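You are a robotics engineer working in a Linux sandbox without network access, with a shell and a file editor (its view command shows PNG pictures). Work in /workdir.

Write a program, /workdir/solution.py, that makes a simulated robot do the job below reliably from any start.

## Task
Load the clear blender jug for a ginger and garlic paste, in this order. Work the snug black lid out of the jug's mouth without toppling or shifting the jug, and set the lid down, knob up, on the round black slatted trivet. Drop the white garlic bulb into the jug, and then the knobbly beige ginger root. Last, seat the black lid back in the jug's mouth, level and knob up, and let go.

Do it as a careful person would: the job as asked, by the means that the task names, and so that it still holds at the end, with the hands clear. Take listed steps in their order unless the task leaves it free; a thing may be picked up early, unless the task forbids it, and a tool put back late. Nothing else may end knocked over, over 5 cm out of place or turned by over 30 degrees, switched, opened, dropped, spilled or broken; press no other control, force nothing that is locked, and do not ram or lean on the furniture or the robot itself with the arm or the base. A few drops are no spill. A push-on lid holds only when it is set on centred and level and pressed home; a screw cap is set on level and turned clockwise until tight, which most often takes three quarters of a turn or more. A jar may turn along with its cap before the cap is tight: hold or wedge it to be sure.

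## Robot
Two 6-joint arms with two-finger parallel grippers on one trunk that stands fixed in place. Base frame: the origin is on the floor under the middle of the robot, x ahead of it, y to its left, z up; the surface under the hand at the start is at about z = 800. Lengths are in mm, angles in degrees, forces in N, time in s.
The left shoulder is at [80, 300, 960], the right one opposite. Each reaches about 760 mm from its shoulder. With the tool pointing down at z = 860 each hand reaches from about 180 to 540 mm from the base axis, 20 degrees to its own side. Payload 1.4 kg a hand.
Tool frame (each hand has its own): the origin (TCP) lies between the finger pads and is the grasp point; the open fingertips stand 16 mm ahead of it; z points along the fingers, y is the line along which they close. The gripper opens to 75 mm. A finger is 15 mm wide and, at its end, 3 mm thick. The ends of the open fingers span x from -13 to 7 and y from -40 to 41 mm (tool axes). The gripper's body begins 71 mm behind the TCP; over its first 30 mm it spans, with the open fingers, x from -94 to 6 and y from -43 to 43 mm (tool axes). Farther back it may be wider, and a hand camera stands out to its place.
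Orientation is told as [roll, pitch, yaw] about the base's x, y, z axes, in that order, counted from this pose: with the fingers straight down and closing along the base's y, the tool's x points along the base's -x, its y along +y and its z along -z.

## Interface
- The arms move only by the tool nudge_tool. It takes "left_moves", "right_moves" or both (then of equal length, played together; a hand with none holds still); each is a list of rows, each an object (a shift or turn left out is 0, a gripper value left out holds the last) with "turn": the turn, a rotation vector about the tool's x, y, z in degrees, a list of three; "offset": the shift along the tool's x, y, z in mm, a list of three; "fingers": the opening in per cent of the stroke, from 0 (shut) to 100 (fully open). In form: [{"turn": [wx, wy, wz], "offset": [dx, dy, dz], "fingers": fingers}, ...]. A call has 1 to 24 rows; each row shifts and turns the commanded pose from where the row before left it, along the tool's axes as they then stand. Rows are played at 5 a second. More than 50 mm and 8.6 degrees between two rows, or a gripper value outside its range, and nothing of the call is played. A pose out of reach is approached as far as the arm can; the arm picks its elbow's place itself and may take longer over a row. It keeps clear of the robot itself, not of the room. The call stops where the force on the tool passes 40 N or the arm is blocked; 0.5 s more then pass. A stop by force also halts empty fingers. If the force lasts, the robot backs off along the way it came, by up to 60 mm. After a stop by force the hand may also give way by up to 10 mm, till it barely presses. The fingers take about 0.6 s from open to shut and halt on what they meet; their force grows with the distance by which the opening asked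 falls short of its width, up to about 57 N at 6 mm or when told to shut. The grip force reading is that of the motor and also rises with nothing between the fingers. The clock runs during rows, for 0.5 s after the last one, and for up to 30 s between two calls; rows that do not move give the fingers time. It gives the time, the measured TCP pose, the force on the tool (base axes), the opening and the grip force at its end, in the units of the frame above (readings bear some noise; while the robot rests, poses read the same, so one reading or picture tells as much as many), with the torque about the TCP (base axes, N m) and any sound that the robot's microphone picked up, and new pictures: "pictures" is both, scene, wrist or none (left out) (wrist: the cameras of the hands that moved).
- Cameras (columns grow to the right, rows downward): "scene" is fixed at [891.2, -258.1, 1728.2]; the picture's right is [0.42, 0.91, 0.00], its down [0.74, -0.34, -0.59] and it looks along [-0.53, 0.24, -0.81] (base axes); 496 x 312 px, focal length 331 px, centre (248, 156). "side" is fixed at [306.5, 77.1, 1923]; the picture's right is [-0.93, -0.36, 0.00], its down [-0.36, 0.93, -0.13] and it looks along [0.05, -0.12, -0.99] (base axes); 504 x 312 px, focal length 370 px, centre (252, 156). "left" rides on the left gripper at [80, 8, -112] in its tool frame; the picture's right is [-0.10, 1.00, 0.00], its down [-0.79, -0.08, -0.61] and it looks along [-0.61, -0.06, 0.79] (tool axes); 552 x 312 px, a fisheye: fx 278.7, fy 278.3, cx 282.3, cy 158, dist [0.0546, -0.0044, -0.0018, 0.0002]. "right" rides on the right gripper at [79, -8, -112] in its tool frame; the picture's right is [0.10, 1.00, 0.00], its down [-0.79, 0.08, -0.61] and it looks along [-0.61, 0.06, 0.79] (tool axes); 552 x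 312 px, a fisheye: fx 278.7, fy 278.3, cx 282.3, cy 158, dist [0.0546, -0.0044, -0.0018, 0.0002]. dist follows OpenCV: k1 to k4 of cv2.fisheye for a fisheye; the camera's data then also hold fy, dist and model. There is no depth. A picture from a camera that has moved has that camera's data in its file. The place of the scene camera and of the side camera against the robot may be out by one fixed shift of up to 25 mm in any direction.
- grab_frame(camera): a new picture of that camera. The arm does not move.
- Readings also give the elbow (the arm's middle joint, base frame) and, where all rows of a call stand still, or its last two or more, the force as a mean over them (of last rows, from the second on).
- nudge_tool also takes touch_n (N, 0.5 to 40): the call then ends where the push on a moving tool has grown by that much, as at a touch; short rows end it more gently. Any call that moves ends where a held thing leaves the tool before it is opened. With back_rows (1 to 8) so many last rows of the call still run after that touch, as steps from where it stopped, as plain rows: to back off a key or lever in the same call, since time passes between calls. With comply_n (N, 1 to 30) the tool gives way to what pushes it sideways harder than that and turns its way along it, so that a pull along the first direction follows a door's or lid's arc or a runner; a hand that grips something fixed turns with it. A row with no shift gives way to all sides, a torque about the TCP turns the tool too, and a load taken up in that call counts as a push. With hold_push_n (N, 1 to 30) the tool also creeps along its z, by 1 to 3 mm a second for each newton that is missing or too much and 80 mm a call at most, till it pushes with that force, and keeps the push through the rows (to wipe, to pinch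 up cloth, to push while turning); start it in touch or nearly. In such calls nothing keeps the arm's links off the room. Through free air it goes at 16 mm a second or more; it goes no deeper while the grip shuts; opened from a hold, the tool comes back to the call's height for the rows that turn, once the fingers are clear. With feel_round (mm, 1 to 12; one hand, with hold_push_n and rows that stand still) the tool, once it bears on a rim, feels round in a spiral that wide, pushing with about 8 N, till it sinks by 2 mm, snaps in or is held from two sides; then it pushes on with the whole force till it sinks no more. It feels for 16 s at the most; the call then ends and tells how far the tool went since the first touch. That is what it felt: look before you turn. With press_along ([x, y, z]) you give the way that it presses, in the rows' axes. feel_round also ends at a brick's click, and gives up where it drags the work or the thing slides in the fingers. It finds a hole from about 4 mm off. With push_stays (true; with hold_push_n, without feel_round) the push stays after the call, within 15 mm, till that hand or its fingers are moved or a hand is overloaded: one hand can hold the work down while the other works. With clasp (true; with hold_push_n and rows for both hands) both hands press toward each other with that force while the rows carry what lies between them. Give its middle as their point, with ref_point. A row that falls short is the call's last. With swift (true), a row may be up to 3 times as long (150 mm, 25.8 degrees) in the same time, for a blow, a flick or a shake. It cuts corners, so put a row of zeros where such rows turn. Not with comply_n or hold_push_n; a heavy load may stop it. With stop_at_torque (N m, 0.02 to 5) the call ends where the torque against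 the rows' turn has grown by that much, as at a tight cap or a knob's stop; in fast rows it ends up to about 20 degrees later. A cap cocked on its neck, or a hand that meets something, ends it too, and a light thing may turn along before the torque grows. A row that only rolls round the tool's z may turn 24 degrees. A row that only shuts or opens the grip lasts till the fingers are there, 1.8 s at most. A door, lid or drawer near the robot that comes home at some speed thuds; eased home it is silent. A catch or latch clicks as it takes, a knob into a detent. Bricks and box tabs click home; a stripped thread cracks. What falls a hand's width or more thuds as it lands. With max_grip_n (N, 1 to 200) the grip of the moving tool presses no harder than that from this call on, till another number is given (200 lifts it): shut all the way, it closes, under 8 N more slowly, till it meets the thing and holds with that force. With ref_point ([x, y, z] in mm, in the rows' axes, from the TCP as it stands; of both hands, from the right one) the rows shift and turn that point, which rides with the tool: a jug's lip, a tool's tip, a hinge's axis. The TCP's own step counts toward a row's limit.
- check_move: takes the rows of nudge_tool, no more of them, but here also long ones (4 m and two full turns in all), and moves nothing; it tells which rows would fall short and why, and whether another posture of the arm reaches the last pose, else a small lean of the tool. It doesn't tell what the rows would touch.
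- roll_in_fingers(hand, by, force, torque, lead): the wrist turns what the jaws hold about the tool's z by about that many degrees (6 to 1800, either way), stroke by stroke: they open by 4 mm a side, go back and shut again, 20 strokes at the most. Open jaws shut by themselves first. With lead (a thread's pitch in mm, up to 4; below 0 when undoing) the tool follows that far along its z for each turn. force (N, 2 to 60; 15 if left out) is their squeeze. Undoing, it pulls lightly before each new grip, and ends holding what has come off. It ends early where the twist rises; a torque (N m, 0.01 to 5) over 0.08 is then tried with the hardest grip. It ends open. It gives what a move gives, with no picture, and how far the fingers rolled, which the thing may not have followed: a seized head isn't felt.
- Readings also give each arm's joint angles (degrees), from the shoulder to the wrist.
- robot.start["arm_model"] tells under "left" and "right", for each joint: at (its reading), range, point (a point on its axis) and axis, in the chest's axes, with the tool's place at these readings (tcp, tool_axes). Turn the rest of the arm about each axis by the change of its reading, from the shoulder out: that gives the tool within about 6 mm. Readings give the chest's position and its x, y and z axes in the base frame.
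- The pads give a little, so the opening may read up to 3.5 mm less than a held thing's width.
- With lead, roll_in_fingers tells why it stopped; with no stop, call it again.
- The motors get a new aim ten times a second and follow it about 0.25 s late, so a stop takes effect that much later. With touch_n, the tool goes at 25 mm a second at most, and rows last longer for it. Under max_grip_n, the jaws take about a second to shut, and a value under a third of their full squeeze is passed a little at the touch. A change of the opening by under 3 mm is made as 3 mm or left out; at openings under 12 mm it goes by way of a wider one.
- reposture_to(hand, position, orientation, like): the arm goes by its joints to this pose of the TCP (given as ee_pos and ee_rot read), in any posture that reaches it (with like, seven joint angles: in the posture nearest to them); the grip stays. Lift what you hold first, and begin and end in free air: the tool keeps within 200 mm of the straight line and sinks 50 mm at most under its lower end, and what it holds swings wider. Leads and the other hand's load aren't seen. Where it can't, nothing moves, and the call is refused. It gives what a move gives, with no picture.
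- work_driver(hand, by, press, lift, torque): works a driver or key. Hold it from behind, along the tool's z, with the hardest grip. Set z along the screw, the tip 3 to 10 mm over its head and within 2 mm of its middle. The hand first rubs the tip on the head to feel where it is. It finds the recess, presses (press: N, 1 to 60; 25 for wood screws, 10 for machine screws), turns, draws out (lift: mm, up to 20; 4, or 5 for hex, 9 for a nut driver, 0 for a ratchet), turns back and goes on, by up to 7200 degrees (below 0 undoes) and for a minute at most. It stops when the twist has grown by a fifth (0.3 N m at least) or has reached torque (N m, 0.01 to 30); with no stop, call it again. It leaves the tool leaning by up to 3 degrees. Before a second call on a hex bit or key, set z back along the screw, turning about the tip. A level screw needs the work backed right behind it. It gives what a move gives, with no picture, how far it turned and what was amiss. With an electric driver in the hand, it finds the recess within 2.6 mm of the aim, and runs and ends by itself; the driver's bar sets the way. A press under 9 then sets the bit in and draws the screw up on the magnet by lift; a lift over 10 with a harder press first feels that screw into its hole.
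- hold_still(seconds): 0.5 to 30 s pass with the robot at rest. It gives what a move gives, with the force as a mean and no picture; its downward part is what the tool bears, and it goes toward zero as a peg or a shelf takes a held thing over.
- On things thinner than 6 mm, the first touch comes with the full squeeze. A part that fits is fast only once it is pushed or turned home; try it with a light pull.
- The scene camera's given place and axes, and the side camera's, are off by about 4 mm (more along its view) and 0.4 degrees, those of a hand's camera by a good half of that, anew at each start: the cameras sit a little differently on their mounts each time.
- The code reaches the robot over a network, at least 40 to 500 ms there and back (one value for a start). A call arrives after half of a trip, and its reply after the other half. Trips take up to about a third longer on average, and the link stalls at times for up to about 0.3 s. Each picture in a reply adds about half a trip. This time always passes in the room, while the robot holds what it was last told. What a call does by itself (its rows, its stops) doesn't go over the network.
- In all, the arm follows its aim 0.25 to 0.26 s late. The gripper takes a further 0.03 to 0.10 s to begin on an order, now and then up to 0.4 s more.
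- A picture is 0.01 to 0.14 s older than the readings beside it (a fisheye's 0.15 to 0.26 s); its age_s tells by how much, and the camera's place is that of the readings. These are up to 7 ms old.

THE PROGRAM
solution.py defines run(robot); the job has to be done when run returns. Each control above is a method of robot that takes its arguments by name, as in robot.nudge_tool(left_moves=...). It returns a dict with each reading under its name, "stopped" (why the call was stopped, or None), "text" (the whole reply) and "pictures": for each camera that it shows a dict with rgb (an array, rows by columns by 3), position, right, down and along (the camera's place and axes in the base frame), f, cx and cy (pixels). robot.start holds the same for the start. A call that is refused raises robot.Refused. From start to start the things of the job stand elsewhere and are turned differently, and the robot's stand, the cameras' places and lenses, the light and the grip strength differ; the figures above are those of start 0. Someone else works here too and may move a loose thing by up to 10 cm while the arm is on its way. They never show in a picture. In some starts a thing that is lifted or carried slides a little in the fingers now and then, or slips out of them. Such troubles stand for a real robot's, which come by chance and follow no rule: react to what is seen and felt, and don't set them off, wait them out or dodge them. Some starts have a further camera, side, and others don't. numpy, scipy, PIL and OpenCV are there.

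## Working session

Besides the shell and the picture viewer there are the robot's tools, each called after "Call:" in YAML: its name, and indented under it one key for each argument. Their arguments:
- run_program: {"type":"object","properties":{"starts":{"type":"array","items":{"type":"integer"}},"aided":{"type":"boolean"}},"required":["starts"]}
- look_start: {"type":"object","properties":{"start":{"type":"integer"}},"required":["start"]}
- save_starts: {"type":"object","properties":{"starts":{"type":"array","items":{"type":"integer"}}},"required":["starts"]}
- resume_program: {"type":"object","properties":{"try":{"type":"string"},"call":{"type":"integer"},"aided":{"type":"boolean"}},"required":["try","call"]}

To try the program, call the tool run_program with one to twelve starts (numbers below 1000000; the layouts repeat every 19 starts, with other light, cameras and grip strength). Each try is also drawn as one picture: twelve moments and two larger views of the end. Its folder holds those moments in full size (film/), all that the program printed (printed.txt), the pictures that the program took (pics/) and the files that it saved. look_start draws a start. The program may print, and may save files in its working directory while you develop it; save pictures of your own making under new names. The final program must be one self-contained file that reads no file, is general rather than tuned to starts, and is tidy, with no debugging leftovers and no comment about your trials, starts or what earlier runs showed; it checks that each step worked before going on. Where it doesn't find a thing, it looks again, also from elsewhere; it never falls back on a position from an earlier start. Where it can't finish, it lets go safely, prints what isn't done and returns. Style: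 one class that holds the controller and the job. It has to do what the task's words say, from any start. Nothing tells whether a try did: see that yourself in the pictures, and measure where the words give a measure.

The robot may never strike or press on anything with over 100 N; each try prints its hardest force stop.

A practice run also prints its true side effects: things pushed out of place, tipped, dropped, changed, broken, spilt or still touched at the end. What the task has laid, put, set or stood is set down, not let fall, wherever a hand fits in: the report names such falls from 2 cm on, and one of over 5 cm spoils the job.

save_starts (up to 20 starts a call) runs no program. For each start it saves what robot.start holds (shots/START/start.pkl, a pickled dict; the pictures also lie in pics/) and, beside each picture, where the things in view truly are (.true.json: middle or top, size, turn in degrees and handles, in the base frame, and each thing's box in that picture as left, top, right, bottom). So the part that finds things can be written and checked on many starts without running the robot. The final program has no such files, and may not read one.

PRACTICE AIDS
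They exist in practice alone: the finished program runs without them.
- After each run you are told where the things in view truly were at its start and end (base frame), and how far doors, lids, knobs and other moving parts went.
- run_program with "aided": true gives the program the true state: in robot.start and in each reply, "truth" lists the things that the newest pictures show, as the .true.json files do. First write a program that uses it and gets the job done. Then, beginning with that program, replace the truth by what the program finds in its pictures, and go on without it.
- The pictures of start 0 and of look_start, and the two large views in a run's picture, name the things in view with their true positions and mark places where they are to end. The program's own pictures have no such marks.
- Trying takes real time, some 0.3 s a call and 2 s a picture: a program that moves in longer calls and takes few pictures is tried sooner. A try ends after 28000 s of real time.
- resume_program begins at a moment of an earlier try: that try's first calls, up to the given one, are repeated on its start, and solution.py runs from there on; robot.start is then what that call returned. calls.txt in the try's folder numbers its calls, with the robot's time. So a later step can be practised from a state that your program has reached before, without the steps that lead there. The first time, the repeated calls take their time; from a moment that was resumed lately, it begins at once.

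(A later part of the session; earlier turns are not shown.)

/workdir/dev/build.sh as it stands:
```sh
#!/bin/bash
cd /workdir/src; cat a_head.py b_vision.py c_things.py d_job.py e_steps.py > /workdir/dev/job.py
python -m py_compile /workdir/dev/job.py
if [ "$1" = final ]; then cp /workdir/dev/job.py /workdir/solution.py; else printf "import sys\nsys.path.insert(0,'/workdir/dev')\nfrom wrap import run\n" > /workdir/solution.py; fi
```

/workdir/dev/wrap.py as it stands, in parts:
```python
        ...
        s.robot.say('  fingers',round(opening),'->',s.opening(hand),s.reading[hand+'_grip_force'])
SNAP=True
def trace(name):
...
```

```bash
cd /workdir; cat src/e_steps.py; cat dev/s.py
```

```text
    def spot(self, cam, name, region):
        """What may be the thing in a region of a picture, the likeliest first."""
        if name == 'lid':
            axes = [UP] + [turn(8 * level(heading)) @ UP for heading in range(0, 360, 90) if len(self.lid_seats) > 1 and cam.source in HANDS]
            found = find_lid(cam, region, [LID_SEATS[seat] for seat in self.lid_seats], axes)
        else:
            found = {'jug': find_jug, 'trivet': find_trivet, 'garlic': find_garlic, 'ginger': find_ginger}[name](cam, region)
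        if name in ('garlic', 'ginger') and 'jug' in self.known:
            found = [seen for seen in found if norm(at_height(cam, project(cam, seen.centre), COLLAR + 10)[:2] - self.place('jug')[:2]) > 58]
        return sorted(found, key=lambda seen: -seen.score)

    def sight(self, cam, name, guess):
        """Looks for a thing where it should be and, failing that, round there; takes in what it finds."""
        found = self.spot(cam, name, round_about(guess, 10))[:1]
        if not found or found[0].score < SCORES[name][1] + .1:
            found += self.spot(cam, name, round_about(guess, 130))[:1]
        found.sort(key=lambda seen: -seen.score)
        rivals = [(seen, False) for seen in found if len(found) > 1 and seen.score > found[0].score - .12]
        options = rivals + [(seen, True) for seen in found]
        return next((seen for seen, may_move in options if self.take_in(name, cam, seen, may_move)), None)

    def confirm(self, name):
        """Whether a fixed camera shows the thing still at its known place."""
        for source in self.fixed:
            cam = self.look(source)
            if any(self.take_in(name, cam, seen, False) for seen in self.spot(cam, name, round_about(self.place(name), 10))[:1]):
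                return True
        return False

    def hints(self, name):
        """Places where a thing may be: its last one, then what the fixed cameras show, then the hands'."""
        if name in self.known:
            yield self.place(name)
        for hand in HANDS:
            self.park(hand)
        heights = [LID_SEATS[seat] for seat in self.lid_seats] if name == 'lid' else [COLLAR if name == 'jug' else HEIGHT[name]]

        def candidates(cam, region):
            return [Record(point=at_height(cam, project(cam, seen.centre), min(heights, key=lambda z: abs(z - seen.centre[2]))),
                           score=seen.score, source=cam.source) for seen in self.spot(cam, name, region) if seen.score > .2]
        found, tried = [hint for source in self.fixed for hint in candidates(self.look(source), WORKSPACE)], []
        for hint in found:
            hint.votes = hint.score + max([0] + [o.score for o in found if o.source != hint.source and norm(o.point - hint.point) < 50])
        for hint in sorted(found, key=lambda hint: -hint.votes):
            if len(tried) < 3 and all(norm(hint.point - point) > 60 for point in tried):
                tried.append(hint.point)
                yield hint.point
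        for point in spots(WORKSPACE, max(heights), 240):
            hand = self.nearest_hand(point)
            self.park(HANDS[hand == 'left'])
            cam = self.view(hand, point, 400, 45) if point[2] > COLLAR + 100 else self.view(hand, point, 480, 62)
            for hint in candidates(cam, round_about(point, 200))[:1] if cam else ():
                if hint.score > SCORES[name][0] and inside(hint.point, WORKSPACE, 60):
                    yield hint.point

    def nearest_hand(self, point):
        return min(HANDS, key=lambda hand: norm(point - self.arms[hand].points[1]) + 1000 * len(self.arms[hand].load))

    def locate(self, name, hand=None):
        """Finds a thing with a hand's camera. Gives the hand that looks at it and the sighting."""
        for point in self.hints(name):
            looker = hand or self.nearest_hand(point)
            self.park(HANDS[looker == 'left'])
            if name == 'jug':
                cam = self.view(looker, np.r_[point[:2], COLLAR + 30], 380, 42)
            else:
                cam = self.view(looker, point, *((340, 35) if point[2] > COLLAR + 100 else (300, 55)))
            seen = cam and self.sight(cam, name, point)
            if seen:
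                return looker, seen
        return None, None

    def recheck(self, name):
        """Makes sure of a target's place while one hand waits with its load."""
        if self.confirm(name):
            return True
        hand, seen = self.locate(name)
        if seen:
            self.park(hand)
        return bool(seen)

    def let_go(self, hand):
        """Opens the hand and draws it back."""
        arm = self.arms[hand]
        self.set_fingers(hand, STROKE)
        arm.load, arm.weight = np.zeros((0, 4)), 0.
        position, frame = self.pose(hand)
        self.glide(hand, position + 30 * UP - 35 * frame[:, 2], frame, 10)

    # ------------------------------------------------------------ the lid

    def seat_of(self, name):
        return self.place(name) + (LID_SEATS[name] - HEIGHT[name]) * UP

    def outward(self, hand, point):
        return heading_of(point - self.arms[hand].points[0])

    def knob_grip(self, hand, centre, axis, tilt):
        """The tool's pose with the fingertips down beside the knob of a lid."""
        heading, lean = self.outward(hand, centre), turn_between(UP, axis)
        frame = lean @ aim(heading, tilt)
        return centre + lean @ (KNOB_FOOT * UP + 2 * level(heading)) - frame @ TIP, frame

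    def lid_tilt(self, hand, target):
        """The least tilt of the tool with which it can hold the lid on and over its place and the target."""
        poses = [(centre + lift * UP, axis) for centre, axis in ((self.place('lid'), self.lid_axis), (target, UP)) for lift in (0, LID_LIFT)]
        return next((tilt for tilt in range(40, 72, 2)
                     if all(self.reach(hand, *self.knob_grip(hand, *pose, tilt)) is not None for pose in poses)), None)

    def holds_knob(self, hand):
        return 40 < self.opening(hand) < 58

    def held_lid(self, hand, guess):
        """The held lid's centre and axis in the tool frame, as its camera shows them near a guess."""
        cam, shape = self.look(hand), SHAPES['held lid']
        position, frame = self.pose(hand)
        pivots = [frame @ turn([0, angle, 0]) for angle in (0, -5, 5, -10, 10, -16, 16, -23, 23)]
        poses = [(position + frame @ TIP + pivot @ (guess.centre - TIP), pivot @ guess.axis) for pivot in pivots]
        poses = poses[:1] + [(seen.centre, seen.axis) for seen in search_shape(halved(cam), shape, poses, 12, 6., 4)]
        seen = max((fit_shape(cam, *pose, shape, 6.) for pose in poses), key=lambda seen: seen.score)
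        if seen.score < .4:
            return guess
        return Record(centre=frame.T @ (seen.centre - position), axis=frame.T @ seen.axis, score=seen.score)

    def take_lid(self, hand, target):
        """Grips the lid by its knob and draws it straight up. Gives its pose in the tool frame, or None."""
        arm = self.arms[hand]
        tilt = self.locate('lid', hand)[1] and self.lid_tilt(hand, target)
        if not tilt:
            return None
        start, views = self.place('lid'), []
        for gap in (90, 45, 16):
            position, frame = self.knob_grip(hand, self.place('lid'), self.lid_axis, tilt)
            hover = position + gap * unit(.7 * UP - level(heading_of(frame[:, 2])))
            q = inverse(arm, hover, frame)
            if q is None or not (self.glide(hand, hover, frame) if views else self.travel(hand, q)):
                return None
            views.append(self.sight(self.look(hand), 'lid', self.place('lid')))
            if norm(self.place('lid') - start) > 20:
                return None
        if not any(views[1:]):
            return None
        centre = self.place('lid')
        position, frame = self.knob_grip(hand, centre, self.lid_axis, tilt)
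        if not (self.settle(hand, position + 5 * UP, frame, 1.5, 8) and self.settle(hand, position, frame, 1.5, 4)):
            return None
        self.set_fingers(hand, 0, max_grip_n=200)
        if not self.holds_knob(hand):
            self.let_go(hand)
            return None
        position, frame = self.pose(hand)
        held = self.held_lid(hand, Record(centre=frame.T @ (centre - position), axis=frame.T @ self.lid_axis))
        arm.load = np.c_[held.centre + 58 * circle(held.axis, 12), [16] * 12]
        arm.weight, self.lid_seats = WEIGHT['lid'], list(LID_SEATS)
        del self.known['lid']
        if self.glide(hand, position + 20 * UP, frame, 3) and self.glide(hand, position + LID_LIFT * UP, frame, 8) and self.holds_knob(hand):
            return held
        if self.holds_knob(hand):
            self.glide(hand, position, frame, 6)
        self.let_go(hand)
        return None

    def lid_pose(self, hand, held, centre):
        """The tool's pose that has the held lid's centre at a point, and the lid as level as the arm allows."""
        frame = self.pose(hand)[1]
        frame = turn_between(frame @ held.axis, UP) @ frame
        heading = self.outward(hand, centre)
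        frame = turn([0, 0, heading - heading_of(frame[:, 2])]) @ frame
        poses = [(centre - raised @ held.centre, raised) for tilt in range(0, 24, 2) for raised in [turn(-tilt * level(heading + 90)) @ frame]]
        return next((pose for pose in poses if inverse(self.arms[hand], *pose, margin=1) is not None), poses[0])

    def lid_shaft(self, hand, held, centre):
        """Where the lid goes up and down near a low place: short of it, clear of what may overhang the far side."""
        heading, posts = self.outward(hand, centre), self.posts(hand, ())
        for back, aside in product((50, 80, 25, 0), (0, 40, -40)):
            foot = np.r_[centre[:2], LID_SEATS['trivet'] + LID_LIFT] - back * level(heading) + aside * level(heading + 90)
            shaft = np.linspace(foot, [*foot[:2], HEIGHT['jug'] + LID_LIFT], 4)
            stops = [inverse(self.arms[hand], *self.lid_pose(hand, held, point)) for point in shaft]
            if all(q is not None and self.clearance(hand, q, posts) > 12 for q in stops):
                return list(shaft[[0, -1]])
        return [np.r_[centre[:2], height + LID_LIFT] for height in (LID_SEATS['trivet'], HEIGHT['jug'])]

    def carry_lid(self, hand, held, seat):
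        """Carries the lid level to just above a seat, over the jug's height unless both ends are near and low."""
        position, frame = self.pose(hand)
        here = position + frame @ held.centre
        low, stops = [point[2] < HEIGHT['jug'] - 20 for point in (here, seat)], []
        if not (all(low) and norm((seat - here)[:2]) < 160):
            stops += self.lid_shaft(hand, held, here) if low[0] else [np.r_[here[:2], HEIGHT['jug'] + LID_LIFT]]
            stops += self.lid_shaft(hand, held, seat)[::-1] if low[1] else []
        stops += [] if stops and low[1] else [seat + LID_LIFT * UP]
        return all(self.glide(hand, *self.lid_pose(hand, held, stop), 28) and self.holds_knob(hand) for stop in stops)

    def push_lid(self, hand, held, seat, push):
        """Lowers the lid to a seat and bears down on it. Gives its height over the seat and its axis."""
        pose = self.lid_pose(hand, held, seat)
        if self.arms[hand].weight > 0:
            self.glide(hand, *pose, 3)
        self.arms[hand].weight = -push
        self.glide(hand, *pose, 3)
        held = self.held_lid(hand, held)
        position, frame = self.pose(hand)
        return (position + frame @ held.centre - seat)[2], frame @ held.axis

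    def lower_lid(self, hand, held, name):
        """Sets the lid on the trivet or presses it into the jug's mouth, and lets go once that bears it."""
        arm, seat = self.arms[hand], self.seat_of(name)
        self.glide(hand, *self.lid_pose(hand, held, seat + 28 * UP), 12)
        for side in (0, 180, 90, 270, 0, None):
            held, target = self.held_lid(hand, held), seat + self.seating_shift * (name == 'jug')
            above = self.lid_pose(hand, held, target + 18 * UP)
            if not (self.holds_knob(hand) and self.settle(hand, *above, 1.2 if name == 'jug' else 3, 5)):
                return False
            height, axis = self.push_lid(hand, held, target, TOUCH)
            if height > -7 and (name == 'trivet' or height < 4 or side is None):
                break
            arm.weight = WEIGHT['lid']
            self.glide(hand, *self.lid_pose(hand, held, target + 22 * UP), 5)
            if height < 0:
                return False
            # A lid that has caught on the rim dips toward the mouth.
            cocked = lean_of(axis) > 2.5
            self.seating_shift = self.seating_shift + 3 * unit(axis * [1, 1, 0]) if cocked else 4 * level(self.outward(hand, seat) + side)
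        if name == 'jug' and height < 4:
            self.push_lid(hand, held, target, PRESS)
        arm.weight = 0.
        self.follow(hand, [self.joints(hand)] * 2, 3, slack=True)
        self.let_go(hand)
        return True

    def rescue_lid(self, hand, held):
        """After a carry that failed: sets a lid that is still held on the trivet, on the jug or on what is below."""
        for name in ('trivet', 'jug'):
            if self.holds_knob(hand) and self.carry_lid(hand, held, self.seat_of(name)) and self.lower_lid(hand, held, name):
                return
        if self.holds_knob(hand):
            position, frame = self.pose(hand)
            self.glide(hand, position + (LID_SEATS['counter'] - (position + frame @ held.centre)[2]) * UP, frame, 8, touch_n=8)
        self.let_go(hand)

    def lid_lies_on(self, hand, name):
        """Looks whether the lid lies level, knob up and centred on the trivet, or home in the jug."""
        seat = self.seat_of(name)
        for gap in (50, 110):
            position, frame = self.knob_grip(hand, seat, UP, lean_of(-self.pose(hand)[1][:, 2]))
            self.glide(hand, position + gap * unit(.6 * UP - level(heading_of(frame[:, 2]))), frame)
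            cam = self.look(hand)
            seen = next(iter(self.spot(cam, 'lid', round_about(seat, 10))), None)
            if seen and seen.score > SCORES['lid'][0]:
                miss = seen.centre - seat
                sideways, upward, lean = (6, 3.5, 3) if name == 'jug' else (22, 6, 5)
                lies = norm(miss[:2]) < sideways and abs(miss[2]) < upward and lean_of(seen.axis) < lean
                if lies:
                    self.lid_seats = [name]
                self.take_in('lid', cam, seen, True)
                return lies
        return False

    def move_lid(self, onto):
        """Takes the lid from where it lies and sets it on the trivet or into the jug."""
        hand = self.lid_hand
        held = self.locate(onto, hand)[1] and self.take_lid(hand, self.seat_of(onto))
        if not held:
            return False
        for _ in range(3):
            seat = self.seat_of(onto)
            if not (self.holds_knob(hand) and self.carry_lid(hand, held, seat) and self.recheck(onto)):
                break
            if norm(self.seat_of(onto) - seat) < 15 and self.lower_lid(hand, held, onto):
                return self.lid_lies_on(hand, onto)
        self.rescue_lid(hand, held)
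        return False

    # ------------------------------------------------------------ the food

    def plan_pinch(self, hand, name, balls, near):
        """The best pinch that is in reach and clear, and close to a frame if one is given."""
        posts, centre, options = self.posts(hand, (name,)), self.place(name), []
        outward = self.outward(hand, centre)
        leans = [(turn(-lean * level(outward + 90)) @ turn(aside * level(outward)), .1 * abs(lean - 10) + .1 * abs(aside))
                 for lean, aside in product(range(-20, 46, 5), (0, -12, 12, -24, 24))]
        for (cost, heading, middle, width), flip in product(pinches(balls), (-360, -180, 0)):
            cost += 12 * sum(abs(level(heading) @ closing) < .4 for food, closing in self.missed if food == name)
            for lean, effort in leans if abs(heading + flip - outward) < 110 else ():
                frame = lean @ aim(heading + flip, 0)
                total = cost + effort + .04 * abs(heading + flip - outward) + (5 if name == 'garlic' else 20) * abs(frame[2, 1])
                options.append((total + (0 if near is None else 7 * norm((frame - near).ravel())), frame, middle, width))
        for _, frame, middle, width in sorted(options, key=lambda option: option[0]):
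            tips = COUNTER + 4 + abs(frame[2, 1]) * width / 2 + 5 * abs(frame[2, 0])
            position = centre + [*middle, 0] + frame[:, 2] * ((tips - centre[2]) / frame[2, 2] - TIP[2])
            hover = position + 75 * unit(UP - frame[:, 2])
            if norm(hover - 180 * frame[:, 2] - self.arms[hand].points[1]) > 580:
                continue
            if min(least_gap(self.hand_balls(hand, point, frame), posts, COUNTER - 25) for point in (position, hover)) < 10:
                continue
            if all(q is not None and self.clearance(hand, q, posts, COUNTER - 25) > 10
                   for point in (hover, position) for q in [self.reach(hand, point, frame)]):
                return Record(position=position, frame=frame, hover=hover, opening=min(width + 26, STROKE))
        return None

    def holds_food(self, hand):
        return self.opening(hand) > 14

    def pick(self, name):
        """Pinches a piece of food and lifts it. Gives the hand and its pinch, or None twice."""
        hand, seen = self.locate(name)
        pinch = None
        for _ in range(4):
            pinch = seen and self.plan_pinch(hand, name, seen.balls, pinch and pinch.frame)
            if not pinch:
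                return None, None
            here, frame = self.pose(hand)
            if norm(here - pinch.hover) < 30 and norm(turn_of(pinch.frame @ frame.T)) < 25:
                break
            seen = self.travel(hand, self.reach(hand, pinch.hover, pinch.frame)) and self.sight(self.look(hand), name, self.place(name))
        else:
            return None, None
        self.set_fingers(hand, pinch.opening)
        if not (self.settle(hand, (pinch.position + pinch.hover) / 2, pinch.frame, 4, 15) and self.settle(hand, pinch.position, pinch.frame, 4, 10)):
            self.let_go(hand)
            return None, None
        self.set_fingers(hand, 0, max_grip_n=FOOD_GRIP)
        position, frame = self.pose(hand)
        arm = self.arms[hand]
        centres = self.place(name) + seen.balls * [1, 1, 0]
        arm.load, arm.weight = np.c_[(centres - position) @ frame, seen.balls[:, 2]], WEIGHT[name]
        pinch.middle = frame.T @ (self.place(name) - position)
        if self.holds_food(hand) and self.glide(hand, pinch.hover, frame, 12) and self.holds_food(hand):
            del self.known[name]
            return hand, pinch
        self.missed.append((name, frame[:, 1]))
        self.put_back(hand, pinch)
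        return None, None

    def put_back(self, hand, pinch):
        """After a carry that failed: sets the food down where it was, if it is still held."""
        if self.holds_food(hand):
            if norm(self.pose(hand)[0] - pinch.position) > 90:
                self.travel(hand, self.reach(hand, pinch.hover, pinch.frame), 25)
            self.glide(hand, pinch.position, pinch.frame, 10)
        self.let_go(hand)

    def carry_food(self, hand, pinch):
        """Brings the held food high over the jug's mouth."""
        for _ in range(3):
            jug = self.place('jug')
            q = self.overhead(hand, np.r_[jug[:2], CARRY_HEIGHT])
            if q is None or not (self.travel(hand, q, 25) and self.holds_food(hand) and self.recheck('jug')):
                return False
            if norm(self.place('jug') - jug) < 15:
                frame = self.pose(hand)[1]
                return self.settle(hand, np.r_[self.place('jug')[:2], CARRY_HEIGHT - 20] - frame @ pinch.middle, frame, 5, 15)
        return False

    def lies_in_jug(self, name):
        """Looks into the jug from the side for a piece of food, with one hand and then the other."""
        for hand in sorted(HANDS, key=lambda hand: hand == self.lid_hand):
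            self.park(HANDS[hand == 'left'])
            cam = self.view(hand, np.r_[self.place('jug')[:2], COLLAR + 30], 380, 42)
            if cam and shows_in_jug(cam, name, self.place('jug')):
                return True
        return False

    def drop_in(self, name):
        """Picks a piece of food off the counter and drops it through the jug's mouth."""
        hand, pinch = self.pick(name)
        if not hand:
            return name in self.lifted and self.lies_in_jug(name)
        self.lifted.add(name)
        if not self.carry_food(hand, pinch):
            self.put_back(hand, pinch)
            return False
        position, frame = self.pose(hand)
        load, self.arms[hand].load = self.arms[hand].load, np.zeros((0, 4))
        posts = self.posts(hand, ())
        depth = next((depth for depth in range(60, 0, -5) if least_gap(self.hand_balls(hand, position - depth * UP, frame), posts, COUNTER) > 6), 0)
        self.arms[hand].load = load
        self.glide(hand, position - depth * UP, frame, 10)
        dropped = self.holds_food(hand)
        self.let_go(hand)
        return self.lies_in_jug(name) or (dropped and not self.locate(name)[1])

    # ------------------------------------------------------------ the job

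    def prepare(self):
        """Lifts the hands off the counter and measures how their cameras sit."""
        for hand in HANDS:
            self.glide(hand, self.pose(hand)[0] + 90 * UP, pace=30)
        for hand in HANDS:
            self.set_fingers(hand, STROKE)
            self.measure_mount(hand)

    def survey(self):
        """Sights the closed jug with every camera, which ties them all to one frame, and picks the lid's hand."""
        first = self.locate('lid')[0]
        if not first:
            return False
        for hand in sorted(HANDS, key=lambda hand: hand != first):
            if hand != first and not self.locate('lid', hand)[1]:
                return False
            cam = self.view(hand, self.place('lid'), 240, 28)
            if cam:
                self.sight(cam, 'lid', self.place('lid'))
            self.park(hand)
        for source in self.fixed:
            cam = self.look(source)
            for seen in self.spot(cam, 'lid', round_about(self.place('lid'), 10))[:1]:
                self.take_in('lid', cam, seen, False)
        self.lid_hand = self.locate('trivet')[0]
        return self.lid_hand is not None

    def run(self):
        steps = [('finding the jug and the trivet', self.survey),
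                 ('setting the lid on the trivet', lambda: self.move_lid('trivet')),
                 ('dropping the garlic into the jug', lambda: self.drop_in('garlic')),
                 ('dropping the ginger into the jug', lambda: self.drop_in('ginger')),
                 ('seating the lid in the jug', lambda: self.move_lid('jug'))]
        self.prepare()
        while steps and any(steps[0][1]() for _ in range(TRIES)):
            steps.pop(0)
        for hand in HANDS:
            self.park(hand)
        print('Not done: ' + '; '.join(label for label, _ in steps) + '.' if steps else 'The jug is loaded and closed.')


def run(robot):
    BlenderJob(robot).run()
import sys,glob,re
for pat in sys.argv[1:]:
  for f in sorted(glob.glob(f'/workdir/runs/{pat}*/log.txt')):
    L=open(f).read().split('\n');out=[];g=[]
    for l in L:
        n=l[:4].strip()
        if re.search(r'(survey|move_lid|drop_in|take_lid|lies_in_jug|lid_lies_on|recheck|confirm|carry_lid|lower_lid|carry_food) .*-> False',l): out.append(n+':'+re.search(r'(\w+) \[(.*?)\]',l[9:]).group(0).replace("'",'').replace(' ',''))
        elif 'FAIL' in l: out.append(n+':'+l[9:].split()[0]+'FAIL')
        elif 'STOPPED' in l: out.append(n+':STOP')
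        elif 'REFUSED' in l: out.append(n+':REFUSED')
        elif 'plan NONE' in l: out.append(n+':noplan')
        elif 'Traceback' in l: out.append('CRASH')
        elif 'rescue' in l or 'put_back' in l: out.append(n+':'+l[9:].split()[0])
        elif 'SOUND' in l: out.append(n+':'+l.split('heard:')[-1].strip())
        elif 'fingers 0 ->' in l: g.append(l.split()[-2])
        elif 'lid_tilt' in l: g.append('t'+l.split('->')[1].split()[0])
        elif 'NEW' in l and 'see' in l: g.append('+'+l.split('see ')[1][0])
    last=[l for l in L if 'move_lid' in l];end=[l for l in L if 'END' in l]
    print(f.split('/')[-2],end[0][:22] if end else '', '|',' '.join(g),'|',' '.join(out),'|',re.sub(r' +',' ',last[-1].split('->')[1]) if last else '')
```

```bash
cd /workdir; sed -i 's/^SNAP=True/SNAP=False/' dev/wrap.py; dev/build.sh; cat solution.py; ls runs
```

```text
import sys
sys.path.insert(0,'/workdir/dev')
from wrap import run
002_start0
003_start2
004_start2
005_start2
005_start8
006_start0
006_start1
006_start14
006_start6
007_start2
008_start2
008_start7
009_start14
009_start2
009_start7
010_start14
010_start2
011_start0
011_start14
011_start18
011_start3
011_start5
011_start9
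012_start0
012_start5
012_start9
```

Call:
run_program:
  starts: [4,10,11,12,13,15,16,17]
  aided: true

```text
start 4: the program ran to its end; ended at 383 s after 195 calls; force stops 0; side effects: none; picture: runs/013_start4/film.png
truly, at the start (base frame, mm): blender lid middle [559.0, 62.0, 1012.0], turned -115.0 degrees; trivet middle [593.0, 303.0, 809.0], turned -144.0 degrees; garlic bulb middle [422.0, -206.0, 821.0], turned 5.0 degrees; blender jug middle [549.0, 39.0, 903.0], turned -115.0 degrees; ginger root middle [593.0, -254.0, 815.0], turned 31.0 degrees; sponge middle [710.0, -450.0, 816.0]; right burner knob middle [807.0, -244.0, 868.0], turned to 0.0 degrees (shut 0.0, open 180.0)
truly, at the end (base frame, mm): blender lid middle [598.0, 306.0, 837.0], turned -88.0 degrees; trivet middle [593.0, 303.0, 809.0], turned -144.0 degrees; garlic bulb middle [422.0, -206.0, 821.0], turned 5.0 degrees; blender jug middle [549.0, 39.0, 903.0], turned -115.0 degrees; ginger root middle [593.0, -254.0, 815.0], turned 31.0 degrees
truly, parts that move: right burner knob turns from 0 (shut) to 180 (open) degrees: 0 at the start, 0 to 0 on the way, 0 at the end; left burner knob turns from 0 (shut) to 180 (open) degrees: 0 at the start, 0 to 0 on the way, 0 at the end
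Not done: setting the lid on the trivet; dropping the garlic into the jug; dropping the ginger into the jug; seating the lid in the jug.

start 10: the program ran to its end; ended at 257 s after 138 calls; force stops 0; side effects: none; picture: runs/013_start10/film.png
truly, at the start (base frame, mm): blender lid middle [465.0, 18.0, 1012.0], turned 76.0 degrees; trivet middle [465.0, 319.0, 809.0], turned 100.0 degrees; garlic bulb middle [452.0, -206.0, 821.0], turned 177.0 degrees; blender jug middle [471.0, 42.0, 903.0], turned 76.0 degrees; ginger root middle [562.0, -202.0, 815.0], turned -134.0 degrees; sponge middle [660.0, -450.0, 816.0]; right burner knob middle [757.0, -244.0, 868.0], turned to 0.0 degrees (shut 0.0, open 180.0); left burner knob middle [757.0, 100.0, 868.0], turned to 0.0 degrees (shut 0.0, open 180.0)
truly, at the end (base frame, mm): blender lid middle [465.0, 18.0, 1012.0], turned 75.0 degrees; trivet middle [465.0, 319.0, 809.0], turned 100.0 degrees; garlic bulb middle [486.0, 40.0, 847.0], turned 168.0 degrees; blender jug middle [471.0, 42.0, 903.0], turned 76.0 degrees; ginger root middle [475.0, 0.0, 850.0], turned -177.0 degrees
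truly, parts that move: right burner knob turns from 0 (shut) to 180 (open) degrees: 0 at the start, 0 to 0 on the way, 0 at the end; left burner knob turns from 0 (shut) to 180 (open) degrees: 0 at the start, 0 to 0 on the way, 0 at the end
The jug is loaded and closed.

start 11: the program ran to its end; ended at 248 s after 144 calls; force stops 0; side effects: none; picture: runs/013_start11/film.png
truly, at the start (base frame, mm): blender lid middle [555.0, -4.0, 1012.0], turned 152.0 degrees; trivet middle [500.0, 245.0, 809.0], turned 68.0 degrees; garlic bulb middle [452.0, -186.0, 821.0], turned 77.0 degrees; blender jug middle [533.0, 8.0, 903.0], turned 152.0 degrees; ginger root middle [585.0, -247.0, 815.0], turned -171.0 degrees; sponge middle [710.0, -500.0, 816.0]; right burner knob middle [807.0, -294.0, 868.0], turned to 0.0 degrees (shut 0.0, open 180.0); husk bowl middle [550.0, 700.0, 818.0], turned -90.0 degrees; seed husk middle [532.0, 706.0, 808.0], turned 80.0 degrees; seed husk middle [562.0, 714.0, 808.0], turned -70.0 degrees
truly, at the end (base frame, mm): blender lid middle [556.0, -3.0, 1012.0], turned 153.0 degrees; trivet middle [500.0, 245.0, 809.0], turned 68.0 degrees; garlic bulb middle [582.0, 3.0, 848.0], turned 107.0 degrees; blender jug middle [533.0, 8.0, 903.0], turned 152.0 degrees; ginger root middle [540.0, -4.0, 844.0], turned -99.0 degrees
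truly, parts that move: right burner knob turns from 0 (shut) to 180 (open) degrees: 0 at the start, 0 to 0 on the way, 0 at the end; left burner knob turns from 0 (shut) to 180 (open) degrees: 0 at the start, 0 to 0 on the way, 0 at the end; right vessel cupboard door turns from 0 (shut) to 108 (open) degrees: 0 at the start, 0 to 0 on the way, 0 at the end
The jug is loaded and closed.

start 12: the program ran to its end; ended at 242 s after 147 calls; force stops 0; side effects: none; picture: runs/013_start12/film.png
truly, at the start (base frame, mm): blender lid middle [530.0, 0.0, 1012.0], turned -90.0 degrees; trivet middle [508.0, 352.0, 809.0], turned 129.0 degrees; garlic bulb middle [397.0, -132.0, 821.0], turned -2.0 degrees; blender jug middle [530.0, -25.0, 903.0], turned -90.0 degrees; ginger root middle [533.0, -295.0, 815.0], turned 51.0 degrees; sponge middle [610.0, -500.0, 816.0]; right burner knob middle [707.0, -294.0, 868.0], turned to 0.0 degrees (shut 0.0, open 180.0); left burner knob middle [707.0, 50.0, 868.0], turned to 0.0 degrees (shut 0.0, open 180.0); chilli middle [780.0, 400.0, 816.0], turned -20.0 degrees; husk bowl middle [450.0, 700.0, 818.0], turned -90.0 degrees; seed husk middle [432.0, 706.0, 808.0], turned 80.0 degrees; seed husk middle [462.0, 714.0, 808.0], turned -70.0 degrees; chilli middle [795.0, 435.0, 816.0], turned -14.0 degrees; jackfruit seed bowl middle [660.0, 645.0, 825.0], turned -90.0 degrees; small steel bowl middle [771.0, -66.0, 933.0], turned -90.0 degrees; jackfruit seed middle [681.0, 644.0, 811.0], turned -87.0 degrees
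truly, at the end (base frame, mm): blender lid middle [529.0, 1.0, 1012.0], turned -89.0 degrees; trivet middle [508.0, 352.0, 809.0], turned 129.0 degrees; garlic bulb middle [551.0, -20.0, 848.0], turned -34.0 degrees; blender jug middle [530.0, -25.0, 903.0], turned -90.0 degrees; ginger root middle [529.0, 24.0, 861.0], turned 2.0 degrees; sponge middle [610.0, -500.0, 816.0]
truly, parts that move: right burner knob turns from 0 (shut) to 180 (open) degrees: 0 at the start, 0 to 0 on the way, 0 at the end; left burner knob turns from 0 (shut) to 180 (open) degrees: 0 at the start, 0 to 0 on the way, 0 at the end; dial turns from 0 (shut) to 355 (open) degrees: 0 at the start, 0 to 0 on the way, 0 at the end; right vessel cupboard door turns from 0 (shut) to 108 (open) degrees: 0 at the start, 0 to 0 on the way, 0 at the end
The jug is loaded and closed.

start 13: the program ran to its end; ended at 284 s after 143 calls; force stops 0; side effects: none; picture: runs/013_start13/film.png
truly, at the start (base frame, mm): blender lid middle [580.0, 0.0, 1012.0], turned -90.0 degrees; trivet middle [499.0, 335.0, 809.0], turned 55.0 degrees; garlic bulb middle [391.0, -276.0, 821.0], turned 133.0 degrees; blender jug middle [580.0, -25.0, 903.0], turned -90.0 degrees; ginger root middle [577.0, -227.0, 815.0], turned -60.0 degrees; sponge middle [660.0, -500.0, 816.0]; right burner knob middle [757.0, -294.0, 868.0], turned to 0.0 degrees (shut 0.0, open 180.0); seed husk middle [504.0, 684.0, 808.0], turned 10.0 degrees; husk bowl middle [500.0, 700.0, 818.0], turned -90.0 degrees; seed husk middle [482.0, 706.0, 808.0], turned 80.0 degrees; jackfruit seed middle [678.0, 615.0, 811.0], turned -47.0 degrees; seed husk middle [512.0, 714.0, 808.0], turned -70.0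 degrees; left burner knob middle [757.0, 50.0, 868.0], turned to 0.0 degrees (shut 0.0, open 180.0); jackfruit seed middle [700.0, 623.0, 812.0], turned 0.0 degrees; jackfruit seed middle [713.0, 608.0, 810.0], turned -7.0 degrees
truly, at the end (base frame, mm): blender lid middle [581.0, -1.0, 1012.0], turned -90.0 degrees; trivet middle [499.0, 335.0, 809.0], turned 55.0 degrees; garlic bulb middle [609.0, 1.0, 849.0], turned 175.0 degrees; blender jug middle [580.0, -25.0, 903.0], turned -90.0 degrees; ginger root middle [555.0, -12.0, 851.0], turned -65.0 degrees
truly, parts that move: right burner knob turns from 0 (shut) to 180 (open) degrees: 0 at the start, 0 to 0 on the way, 0 at the end; left burner knob turns from 0 (shut) to 180 (open) degrees: 0 at the start, 0 to 0 on the way, 0 at the end
The jug is loaded and closed.

start 15: the program ran to its end; ended at 283 s after 168 calls; force stops 0; side effects: none; picture: runs/013_start15/film.png
truly, at the start (base frame, mm): blender lid middle [454.0, -12.0, 1012.0], turned 166.0 degrees; trivet middle [581.0, 241.0, 809.0], turned -97.0 degrees; garlic bulb middle [452.0, -288.0, 821.0], turned -106.0 degrees; blender jug middle [430.0, -6.0, 903.0], turned 166.0 degrees; ginger root middle [573.0, -284.0, 815.0], turned 80.0 degrees; sponge middle [660.0, -500.0, 816.0]; right burner knob middle [757.0, -294.0, 868.0], turned to 0.0 degrees (shut 0.0, open 180.0); husk bowl middle [500.0, 700.0, 818.0], turned -90.0 degrees; seed husk middle [482.0, 706.0, 808.0], turned 80.0 degrees; seed husk middle [512.0, 714.0, 808.0], turned -70.0 degrees; left burner knob middle [757.0, 50.0, 868.0], turned to 0.0 degrees (shut 0.0, open 180.0)
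truly, at the end (base frame, mm): blender lid middle [456.0, -11.0, 1012.0], turned 170.0 degrees; trivet middle [581.0, 241.0, 809.0], turned -97.0 degrees; garlic bulb middle [487.0, -2.0, 847.0], turned -72.0 degrees; blender jug middle [430.0, -6.0, 903.0], turned 166.0 degrees; ginger root middle [440.0, -1.0, 852.0], turned -114.0 degrees
truly, parts that move: right burner knob turns from 0 (shut) to 180 (open) degrees: 0 at the start, 0 to 0 on the way, 0 at the end; left burner knob turns from 0 (shut) to 180 (open) degrees: 0 at the start, 0 to 0 on the way, 0 at the end
The jug is loaded and closed.

start 16: the program ran to its end; ended at 347 s after 205 calls; force stops 0; side effects: none; picture: runs/013_start16/film.png
truly, at the start (base frame, mm): blender lid middle [630.0, 50.0, 1012.0], turned -90.0 degrees; trivet middle [539.0, 282.0, 809.0], turned -108.0 degrees; garlic bulb middle [433.0, -234.0, 821.0], turned 99.0 degrees; blender jug middle [630.0, 25.0, 903.0], turned -90.0 degrees; ginger root middle [529.0, -234.0, 815.0], turned 168.0 degrees; sponge middle [710.0, -450.0, 816.0]; right burner knob middle [807.0, -244.0, 868.0], turned to 0.0 degrees (shut 0.0, open 180.0)
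truly, at the end (base frame, mm): blender lid middle [631.0, 48.0, 1012.0], turned -99.0 degrees; trivet middle [539.0, 282.0, 809.0], turned -108.0 degrees; garlic bulb middle [652.0, 66.0, 851.0], turned 121.0 degrees; blender jug middle [630.0, 25.0, 903.0], turned -90.0 degrees; ginger root middle [646.0, 29.0, 854.0], turned -163.0 degrees
truly, parts that move: right burner knob turns from 0 (shut) to 180 (open) degrees: 0 at the start, 0 to 0 on the way, 0 at the end; left burner knob turns from 0 (shut) to 180 (open) degrees: 0 at the start, 0 to 0 on the way, 0 at the end
The jug is loaded and closed.

start 17: the program ran to its end; ended at 322 s after 187 calls; force stops 0; side effects: none; picture: runs/013_start17/film.png
truly, at the start (base frame, mm): blender lid middle [502.0, -90.0, 1012.0], turned -80.0 degrees; trivet middle [436.0, 216.0, 809.0], turned -169.0 degrees; garlic bulb middle [381.0, -174.0, 821.0], turned 171.0 degrees; blender jug middle [506.0, -115.0, 903.0], turned -80.0 degrees; ginger root middle [571.0, -380.0, 815.0], turned 113.0 degrees; seed husk middle [504.0, 634.0, 808.0], turned 10.0 degrees; right burner knob middle [757.0, -344.0, 868.0], turned to 0.0 degrees (shut 0.0, open 180.0); sponge middle [660.0, -550.0, 816.0]; husk bowl middle [500.0, 650.0, 818.0], turned -90.0 degrees; seed husk middle [482.0, 656.0, 808.0], turned 80.0 degrees; seed husk middle [512.0, 664.0, 808.0], turned -70.0 degrees; jackfruit seed middle [678.0, 565.0, 811.0], turned -47.0 degrees; jackfruit seed middle [700.0, 573.0, 812.0], turned 0.0 degrees; jackfruit seed bowl middle [710.0, 595.0, 825.0], turned -90.0 degrees; chilli middle [830.0, 350.0, 816.0], turned -20.0 degrees
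truly, at the end (base frame, mm): blender lid middle [501.0, -87.0, 1012.0], turned -81.0 degrees; trivet middle [436.0, 216.0, 809.0], turned -169.0 degrees; garlic bulb middle [479.0, -78.0, 850.0], turned -112.0 degrees; blender jug middle [508.0, -114.0, 903.0], turned -80.0 degrees; ginger root middle [525.0, -95.0, 850.0], turned 43.0 degrees; husk bowl middle [500.0, 650.0, 818.0], turned -90.0 degrees
truly, parts that move: right burner knob turns from 0 (shut) to 180 (open) degrees: 0 at the start, 0 to 0 on the way, 0 at the end; left burner knob turns from 0 (shut) to 180 (open) degrees: 0 at the start, 0 to 0 on the way, 0 at the end; right vessel cupboard door turns from 0 (shut) to 108 (open) degrees: 0 at the start, 0 to 0 on the way, 0 at the end
The jug is loaded and closed.
```

```bash
cd /workdir; python dev/s.py 013; grep -n "" runs/013_start4/log.txt | cut -c1-220 | sed -n 20,110p
```

```text
013_start10 138 256.6 END cpu 11 e | +l +t t40 50.2 +l +g 45.4 +g 28.6 t40 50.0 +l | 79:thud 100:thud |  True lid:[ 465 18 1004.6]/0 jug:[ 465 17.7 1005.5]/0
013_start11 144 247.8 END cpu 12 e | +l +t t52 50.7 +l +g 43.1 +g 41.2 t52 51.0 +l | 81:thud 102:thud |  True lid:[ 556 -3 1004.6]/0 jug:[ 555.1 -3.7 1005.5]/0
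013_start12 147 241.7 END cpu 14 e | +l +t t46 51.0 +l +g 44.5 +g 28.6 t46 51.1 +l | 53:confirm[trivet] 85:thud |  True lid:[ 529 1 1004.6]/0 jug:[ 530 0 1005.5]/0
013_start13 143 284.1 END cpu 12 e | +l +t t56 51.0 +l +g 43.9 +g 28.9 t56 51.0 +l | 80:thud 101:thud |  True lid:[ 581 -1 1004.6]/0 jug:[ 580 0 1005.5]/0
013_start15 168 283.1 END cpu 21 e | +l +t t40 50.8 +l +g 42.4 +g 28.4 t40 50.8 +l t40 +l 50.8 +l | 83:thud 104:thud 128:STOP 128:glideFAIL 128:carry_lid[left] 130:rescue_lid 130:move_lid[jug] |  True lid:[ 456 -11 1004.6]/0 jug:[ 454.3 -12 1005.5]/0
013_start16 205 346.6 END cpu 22 e | +l +t t58 50.8 +l +g 42.8 +g 29.2 t58 50.8 +l t58 50.0 +l | 81:thud 101:thud 126:STOP 126:glideFAIL 126:carry_lid[left] 128:rescue_lid 128:move_lid[jug] |  True lid:[ 631 48 1004.6]/0 jug:[ 630 50 1005.5]/0
013_start17 187 322.3 END cpu 14 e | +l +t t52 50.5 +l +g 0.0 43.5 +g 37.6 t52 50.5 +l | 55:confirm[trivet] 86:put_back 86:drop_in[garlic] 109:thud |  True lid:[ 501 -87 1004.6]/0 jug:[ 503.7 -89.4 1005.5]/0
013_start4 195 382.4 END cpu 61 e | +l +t t46 51.0 | 53:confirm[trivet] 71:recheck[trivet] 81:rescue_lid 81:move_lid[trivet] 110:move_lid[trivet] 138:move_lid[trivet] 166:move_lid[trivet] 194:move_lid[trivet] |  False lid:[598 306 829.6]/0 jug:[ 559.6 61.7 1005.5]/0
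20: 24  44.1   travel r [ 300.3 -400.5 1088.2] tilt 25 
21: 25  44.1   see lid scene sc 0.75 d 934 raw-true [ 0.7 -8.5 -2. ] lean 0.1 est-true [ 5.1 -0.8  0.6] handle -115(-115.0) 0.92/0.33 deficit 0.00 n 1
22: 26  44.1   see lid side sc 0.46 d 1005 raw-true [-10.4  -5.4  -8.8] lean 0.1 est-true [ 3.2 -1.6  0.6] handle -115(-115.0) 1.05/0.35 deficit 0.00 n 1
23: 29  48.7   travel l [502.6 294.7 958.1] tilt 19 
24: 30  49.6   see trivet left sc 0.61 d 300 raw-true [ 4.4  3.7 -3.4] lean 1.3 est-true [ 3.7  3.5 -0.1] NEW 
25: 30  49.6 survey [] -> True 
26: 31  51.1   travel l [504.7 304.8 958.7] tilt 19 
27: 32  52.0   see trivet left sc 0.61 d 298 raw-true [ 4.2  6.3 -1.6] lean 1.0 est-true [ 3.9  4.8 -0.2] 
28: 33  54.8   travel l [ 407.5  132.7 1119.5] tilt 38 
29: 34  55.7   see lid left sc 0.64 d 334 raw-true [ 1.9 -2.3  2.3] lean 0.1 est-true [ 2.5 -1.3  0.8] handle -115(-115.0) 1.30/0.37 deficit 0.00 n 1
30: 34  55.7 lid_tilt ['left'] -> 46 lid:[ 559    62  1004.6]/0 jug:[ 559.6   61.7 1005.5]/0
31: 35  57.8   travel l [ 487.2   95.9 1082.8] tilt 45 
32: 36  58.7   see lid left sc 0.64 d 236 raw-true [4.6 0.9 0.8] lean 1.0 est-true [ 2.3 -0.1  0.7] handle -115(-115.0) 1.49/0.37 deficit 0.00 n 1
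33: 37  60.6   glide l [ 522.5   80.3 1060.4] miss [ 0.3 -0.4  1.6] F [-7.7, 3.9, -5.2] 
34: 38  61.6   see lid left sc 0.68 d 190 raw-true [2.5 1.4 0.7] lean 0.9 est-true [1.6 0.7 0.7] handle -115(-115.0) 1.63/0.37 deficit 0.00 n 1
35: 39  63.2   glide l [ 543.3   70.9 1043.7] miss [0.1 0.4 1.4] F [-6.1, 2.2, -2.5] 
36: 40  64.2   see lid left sc 0.69 d 165 raw-true [ 3. -0.  0.] lean 2.0 est-true [0.7 1.5 0.6] handle -115(-115.0) 1.86/0.42 deficit 0.00 n 1
37: 41  65.8   glide l [ 554.2   66.1 1039.4] miss [ 2.1 -1.4  2.8] F [-5.6, 2.7, -3.6] 
38: 42  67.1   glide l [ 554.2   66.1 1039.4] miss [ 1.  -0.1  2. ] F [0.8, -0.3, 0.6] 
39: 43  68.5   glide l [ 554.2   66.1 1039.4] miss [-0.3 -0.3  0.9] F [-1.8, 0.7, 0.4] 
40: 44  70.1   glide l [ 554.2   66.1 1034.4] miss [ 0.4 -0.1  0.8] F [3.3, -1.5, 2.0] 
41: 45  71.7   fingers 0 -> 51.0 53.8
42: 46  72.6   held [19.1  0.3 22.9] ax [-41.4  -0.4 -39.6] sc 0.57 est-true [-1.   1.8  0.8] lean 0.7 lid:[ 561    62  1004.6]/0 jug:[ 559.6   61.7 1005.5]/0
43: 47  75.4   glide l [ 556.6   65.  1054.9] miss [-0.3 -0.   0.4] F [-6.0, 3.8, -5.9] 
44: 48  77.3   glide l [ 556.6   65.  1082.9] miss [-0.4  0.7  0.8] F [-6.3, 3.4, -4.5] 
45: 48  77.3 take_lid ['left'] -> True lid:[ 560    63  1052.6]/0 jug:[ 559.6   61.7 1005.5]/0
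46: 49  78.4   glide l [ 556.6   65.8 1082.6] miss [ 0.4 -0.1  0.2] F [-1.8, -0.4, -1.2] 
47: 50  81.3   glide l [ 539.6  308.2 1082.6] miss [-0.7 -0.8 -3.7] F [7.0, 0.0, 4.3] 
48: 51  83.7   glide l [539.6 308.2 907.6] miss [-1.5  0.3 -0.4] F [-1.3, -0.7, 1.8] 
49: 51  83.7 carry_lid ['left'] -> True lid:[546  304  877.6]/1 jug:[ 559.6   61.7 1005.5]/0
50: 52  83.7   see trivet scene sc 0.22 d 965 raw-true [-1.4 -7.4 -7.9] lean 0.1 REJECTED 
51: 53  83.7   see trivet side sc 0.18 d 1257 raw-true [ 5.1  0.9 -0.5] lean 0.0 REJECTED 
52: 53  83.7 confirm ['trivet'] -> False 
53: 56  92.2   travel r [ 440.5 -134.2  969.6] tilt 11 
54: 57  93.1   see trivet right sc 0.05 d 380 raw-true [  44.7 -357.7   31.2] lean 0.6 REJECTED 
55: 57  93.1   see trivet right sc 0.02 d 302 raw-true [-111.5 -371.4   -2.5] lean 0.9 REJECTED 
56: 57  93.1   see trivet right sc 0.05 d 380 raw-true [  44.7 -357.7   31.2] lean 0.6 REJECTED 
57: 57  93.1   see trivet right sc 0.02 d 302 raw-true [-111.5 -371.4   -2.5] lean 0.9 REJECTED 
58: 58  99.6   travel r [ 285.1 -333.7 1054.5] tilt 12 
59: 60 103.3   travel r [ 299.9 -178.7 1053.5] tilt 12 
60: 62 106.7   travel r [ 279.1  -48.9 1084.1] tilt 20 
61: 64 110.7   travel r [ 270.9   78.6 1096.9] tilt 28 
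62: 66 115.7   travel r [ 409.1 -333.2 1084.8] tilt 20 
63: 68 119.2   travel r [ 384.2 -196.3 1051.7] tilt 28 
64: 70 122.9   travel r [ 420.1  -35.5 1052. ] tilt 28 
65: 71 123.8 recheck ['trivet'] -> False 
66: 72 131.5   glide l [589.6 309.1 907.5] miss [0.6 0.  0.9] F [-7.8, 0.3, -1.6] 
67: 72 131.5 carry_lid ['left'] -> True lid:[598  306  878.6]/1 jug:[ 559.6   61.7 1005.5]/0
68: 73 133.0   glide l [589.6 309.1 887.5] miss [-1.4 -0.1 -0.8] F [1.2, 0.3, 1.0] 
69: 74 133.9   held [19.1  0.1 23. ] ax [-41.5  -0.1 -39.5] sc 0.51 est-true [-4.6  2.9 -0.8] lean 0.6 lid:[596  306  857.6]/1 jug:[ 559.6   61.7 1005.5]/0
70: 75 135.7   glide l [589.5 309.1 877.6] miss [-1.1 -0.3 -2.3] F [3.8, -0.1, -0.6] 
71: 76 137.8   glide l [589.5 309.1 859.6] miss [-0.5 -0.5  0.8] F [-1.7, -0.5, 1.5] 
72: 77 138.9   glide l [589.5 309.1 859.6] miss [-0.4  0.5 -0.3] F [1.1, 0.2, 3.4] 
73: 78 139.8   held [13.8  1.6 18.5] ax [-47.6  -0.7 -31.9] sc 0.48 est-true [-5.   5.2  5.8] lean 9.6 lid:[598  306  830.6]/1 jug:[ 559.6   61.7 1005.5]/0
74: 78 139.8   push 1.5 height 6.6 axis [ 9.5 -0.8] shift [0. 0. 0.] lid:[598  306  830.6]/1 jug:[ 559.6   61.7 1005.5]/0
75: 80 142.3   fingers 75 -> 74.9 0.1
76: 81 144.6   glide l [564.3 307.8 914.4] miss [-0.9  0.1 -4.6] F [1.6, 0.2, -1.1] 
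77: 81 144.6 lower_lid ['left', 'trivet'] -> True lid:[598  306  829.6]/0 jug:[ 559.6   61.7 1005.5]/0
78: 81 144.6 rescue_lid ['left'] -> False lid:[598  306  829.6]/0 jug:[ 559.6   61.7 1005.5]/0
79: 81 144.6 move_lid ['trivet'] -> False lid:[598  306  829.6]/0 jug:[ 559.6   61.7 1005.5]/0
80: 82 148.0   travel r [ 298.4 -401.3 1087.2] tilt 25 
81: 83 150.1   travel l [500.  307.4 958.7] tilt 19 
82: 84 151.0   see trivet left sc 0.09 d 297 raw-true [-0.5  5.9  0.2] lean 1.2 REJECTED 
83: 84 151.0   see trivet left sc 0.09 d 297 raw-true [-0.5  5.9  0.2] lean 1.2 REJECTED 
84: 84 151.0   see trivet left sc 0.09 d 297 raw-true [-0.5  5.9  0.2] lean 1.2 REJECTED 
85: 84 151.0   see trivet left sc 0.09 d 297 raw-true [-0.5  5.9  0.2] lean 1.2 REJECTED 
86: 85 153.9   travel l [ 299.2  398.9 1089.7] tilt 25 
87: 88 159.4   travel l [411.1 -19.9 924.4] tilt 34 
88: 89 160.3   see trivet left sc 0.22 d 392 raw-true [  -5.3 -502.6   46.1] lean 1.7 REJECTED 
89: 89 160.3   see trivet left sc 0.22 d 392 raw-true [  -5.3 -502.6   46.1] lean 1.7 REJECTED 
90: 89 160.3   see trivet left sc 0.04 d 292 raw-true [-109.9 -423.7   -0.2] lean 1.2 REJECTED 
91: 90 164.6   travel l [ 301.3  401.  1093.3] tilt 26 
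92: 91 166.5   travel r [ 285.8 -333.6 1052.3] tilt 11 
93: 93 169.5   travel r [ 299.4 -401.2 1090.5] tilt 25 
94: 94 175.9   travel r [ 298.5 -179.3 1055.4] tilt 12 
95: 96 179.9   travel r [ 299.7 -400.1 1089.4] tilt 25 
96: 97 182.7   travel l [ 299.5  179.1 1054.8] tilt 12 
97: 99 186.5   travel l [ 284.4  332.6 1054.3] tilt 12 
98:101 189.5   travel l [ 300.5  398.2 1092.1] tilt 25 
99:102 191.6   travel r [ 408.1 -330.3 1084.8] tilt 20 
100:104 195.4   travel r [ 383.2 -195.1 1052.8] tilt 28 
101:106 199.2   travel r [ 298.4 -398.6 1084.9] tilt 24 
102:107 201.9   travel l [ 383.4  194.6 1051.1] tilt 28 
103:109 205.2   travel l [ 409.2  333.5 1085.7] tilt 20 
104:110 206.2 move_lid ['trivet'] -> False lid:[598  306  829.6]/0 jug:[ 559.6   61.7 1005.5]/0
105:111 208.6   travel l [498.3 306.8 958.9] tilt 19 
106:112 209.5   see trivet left sc 0.10 d 298 raw-true [-0.4  4.6 -0. ] lean 1.5 REJECTED 
107:112 209.5   see trivet left sc 0.10 d 298 raw-true [-0.4  4.6 -0. ] lean 1.5 REJECTED 
108:112 209.5   see trivet left sc 0.10 d 298 raw-true [-0.4  4.6 -0. ] lean 1.5 REJECTED 
109:112 209.5   see trivet left sc 0.10 d 298 raw-true [-0.4  4.6 -0. ] lean 1.5 REJECTED 
110:113 212.4   travel l [ 299.2  398.4 1088.5] tilt 25 
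```

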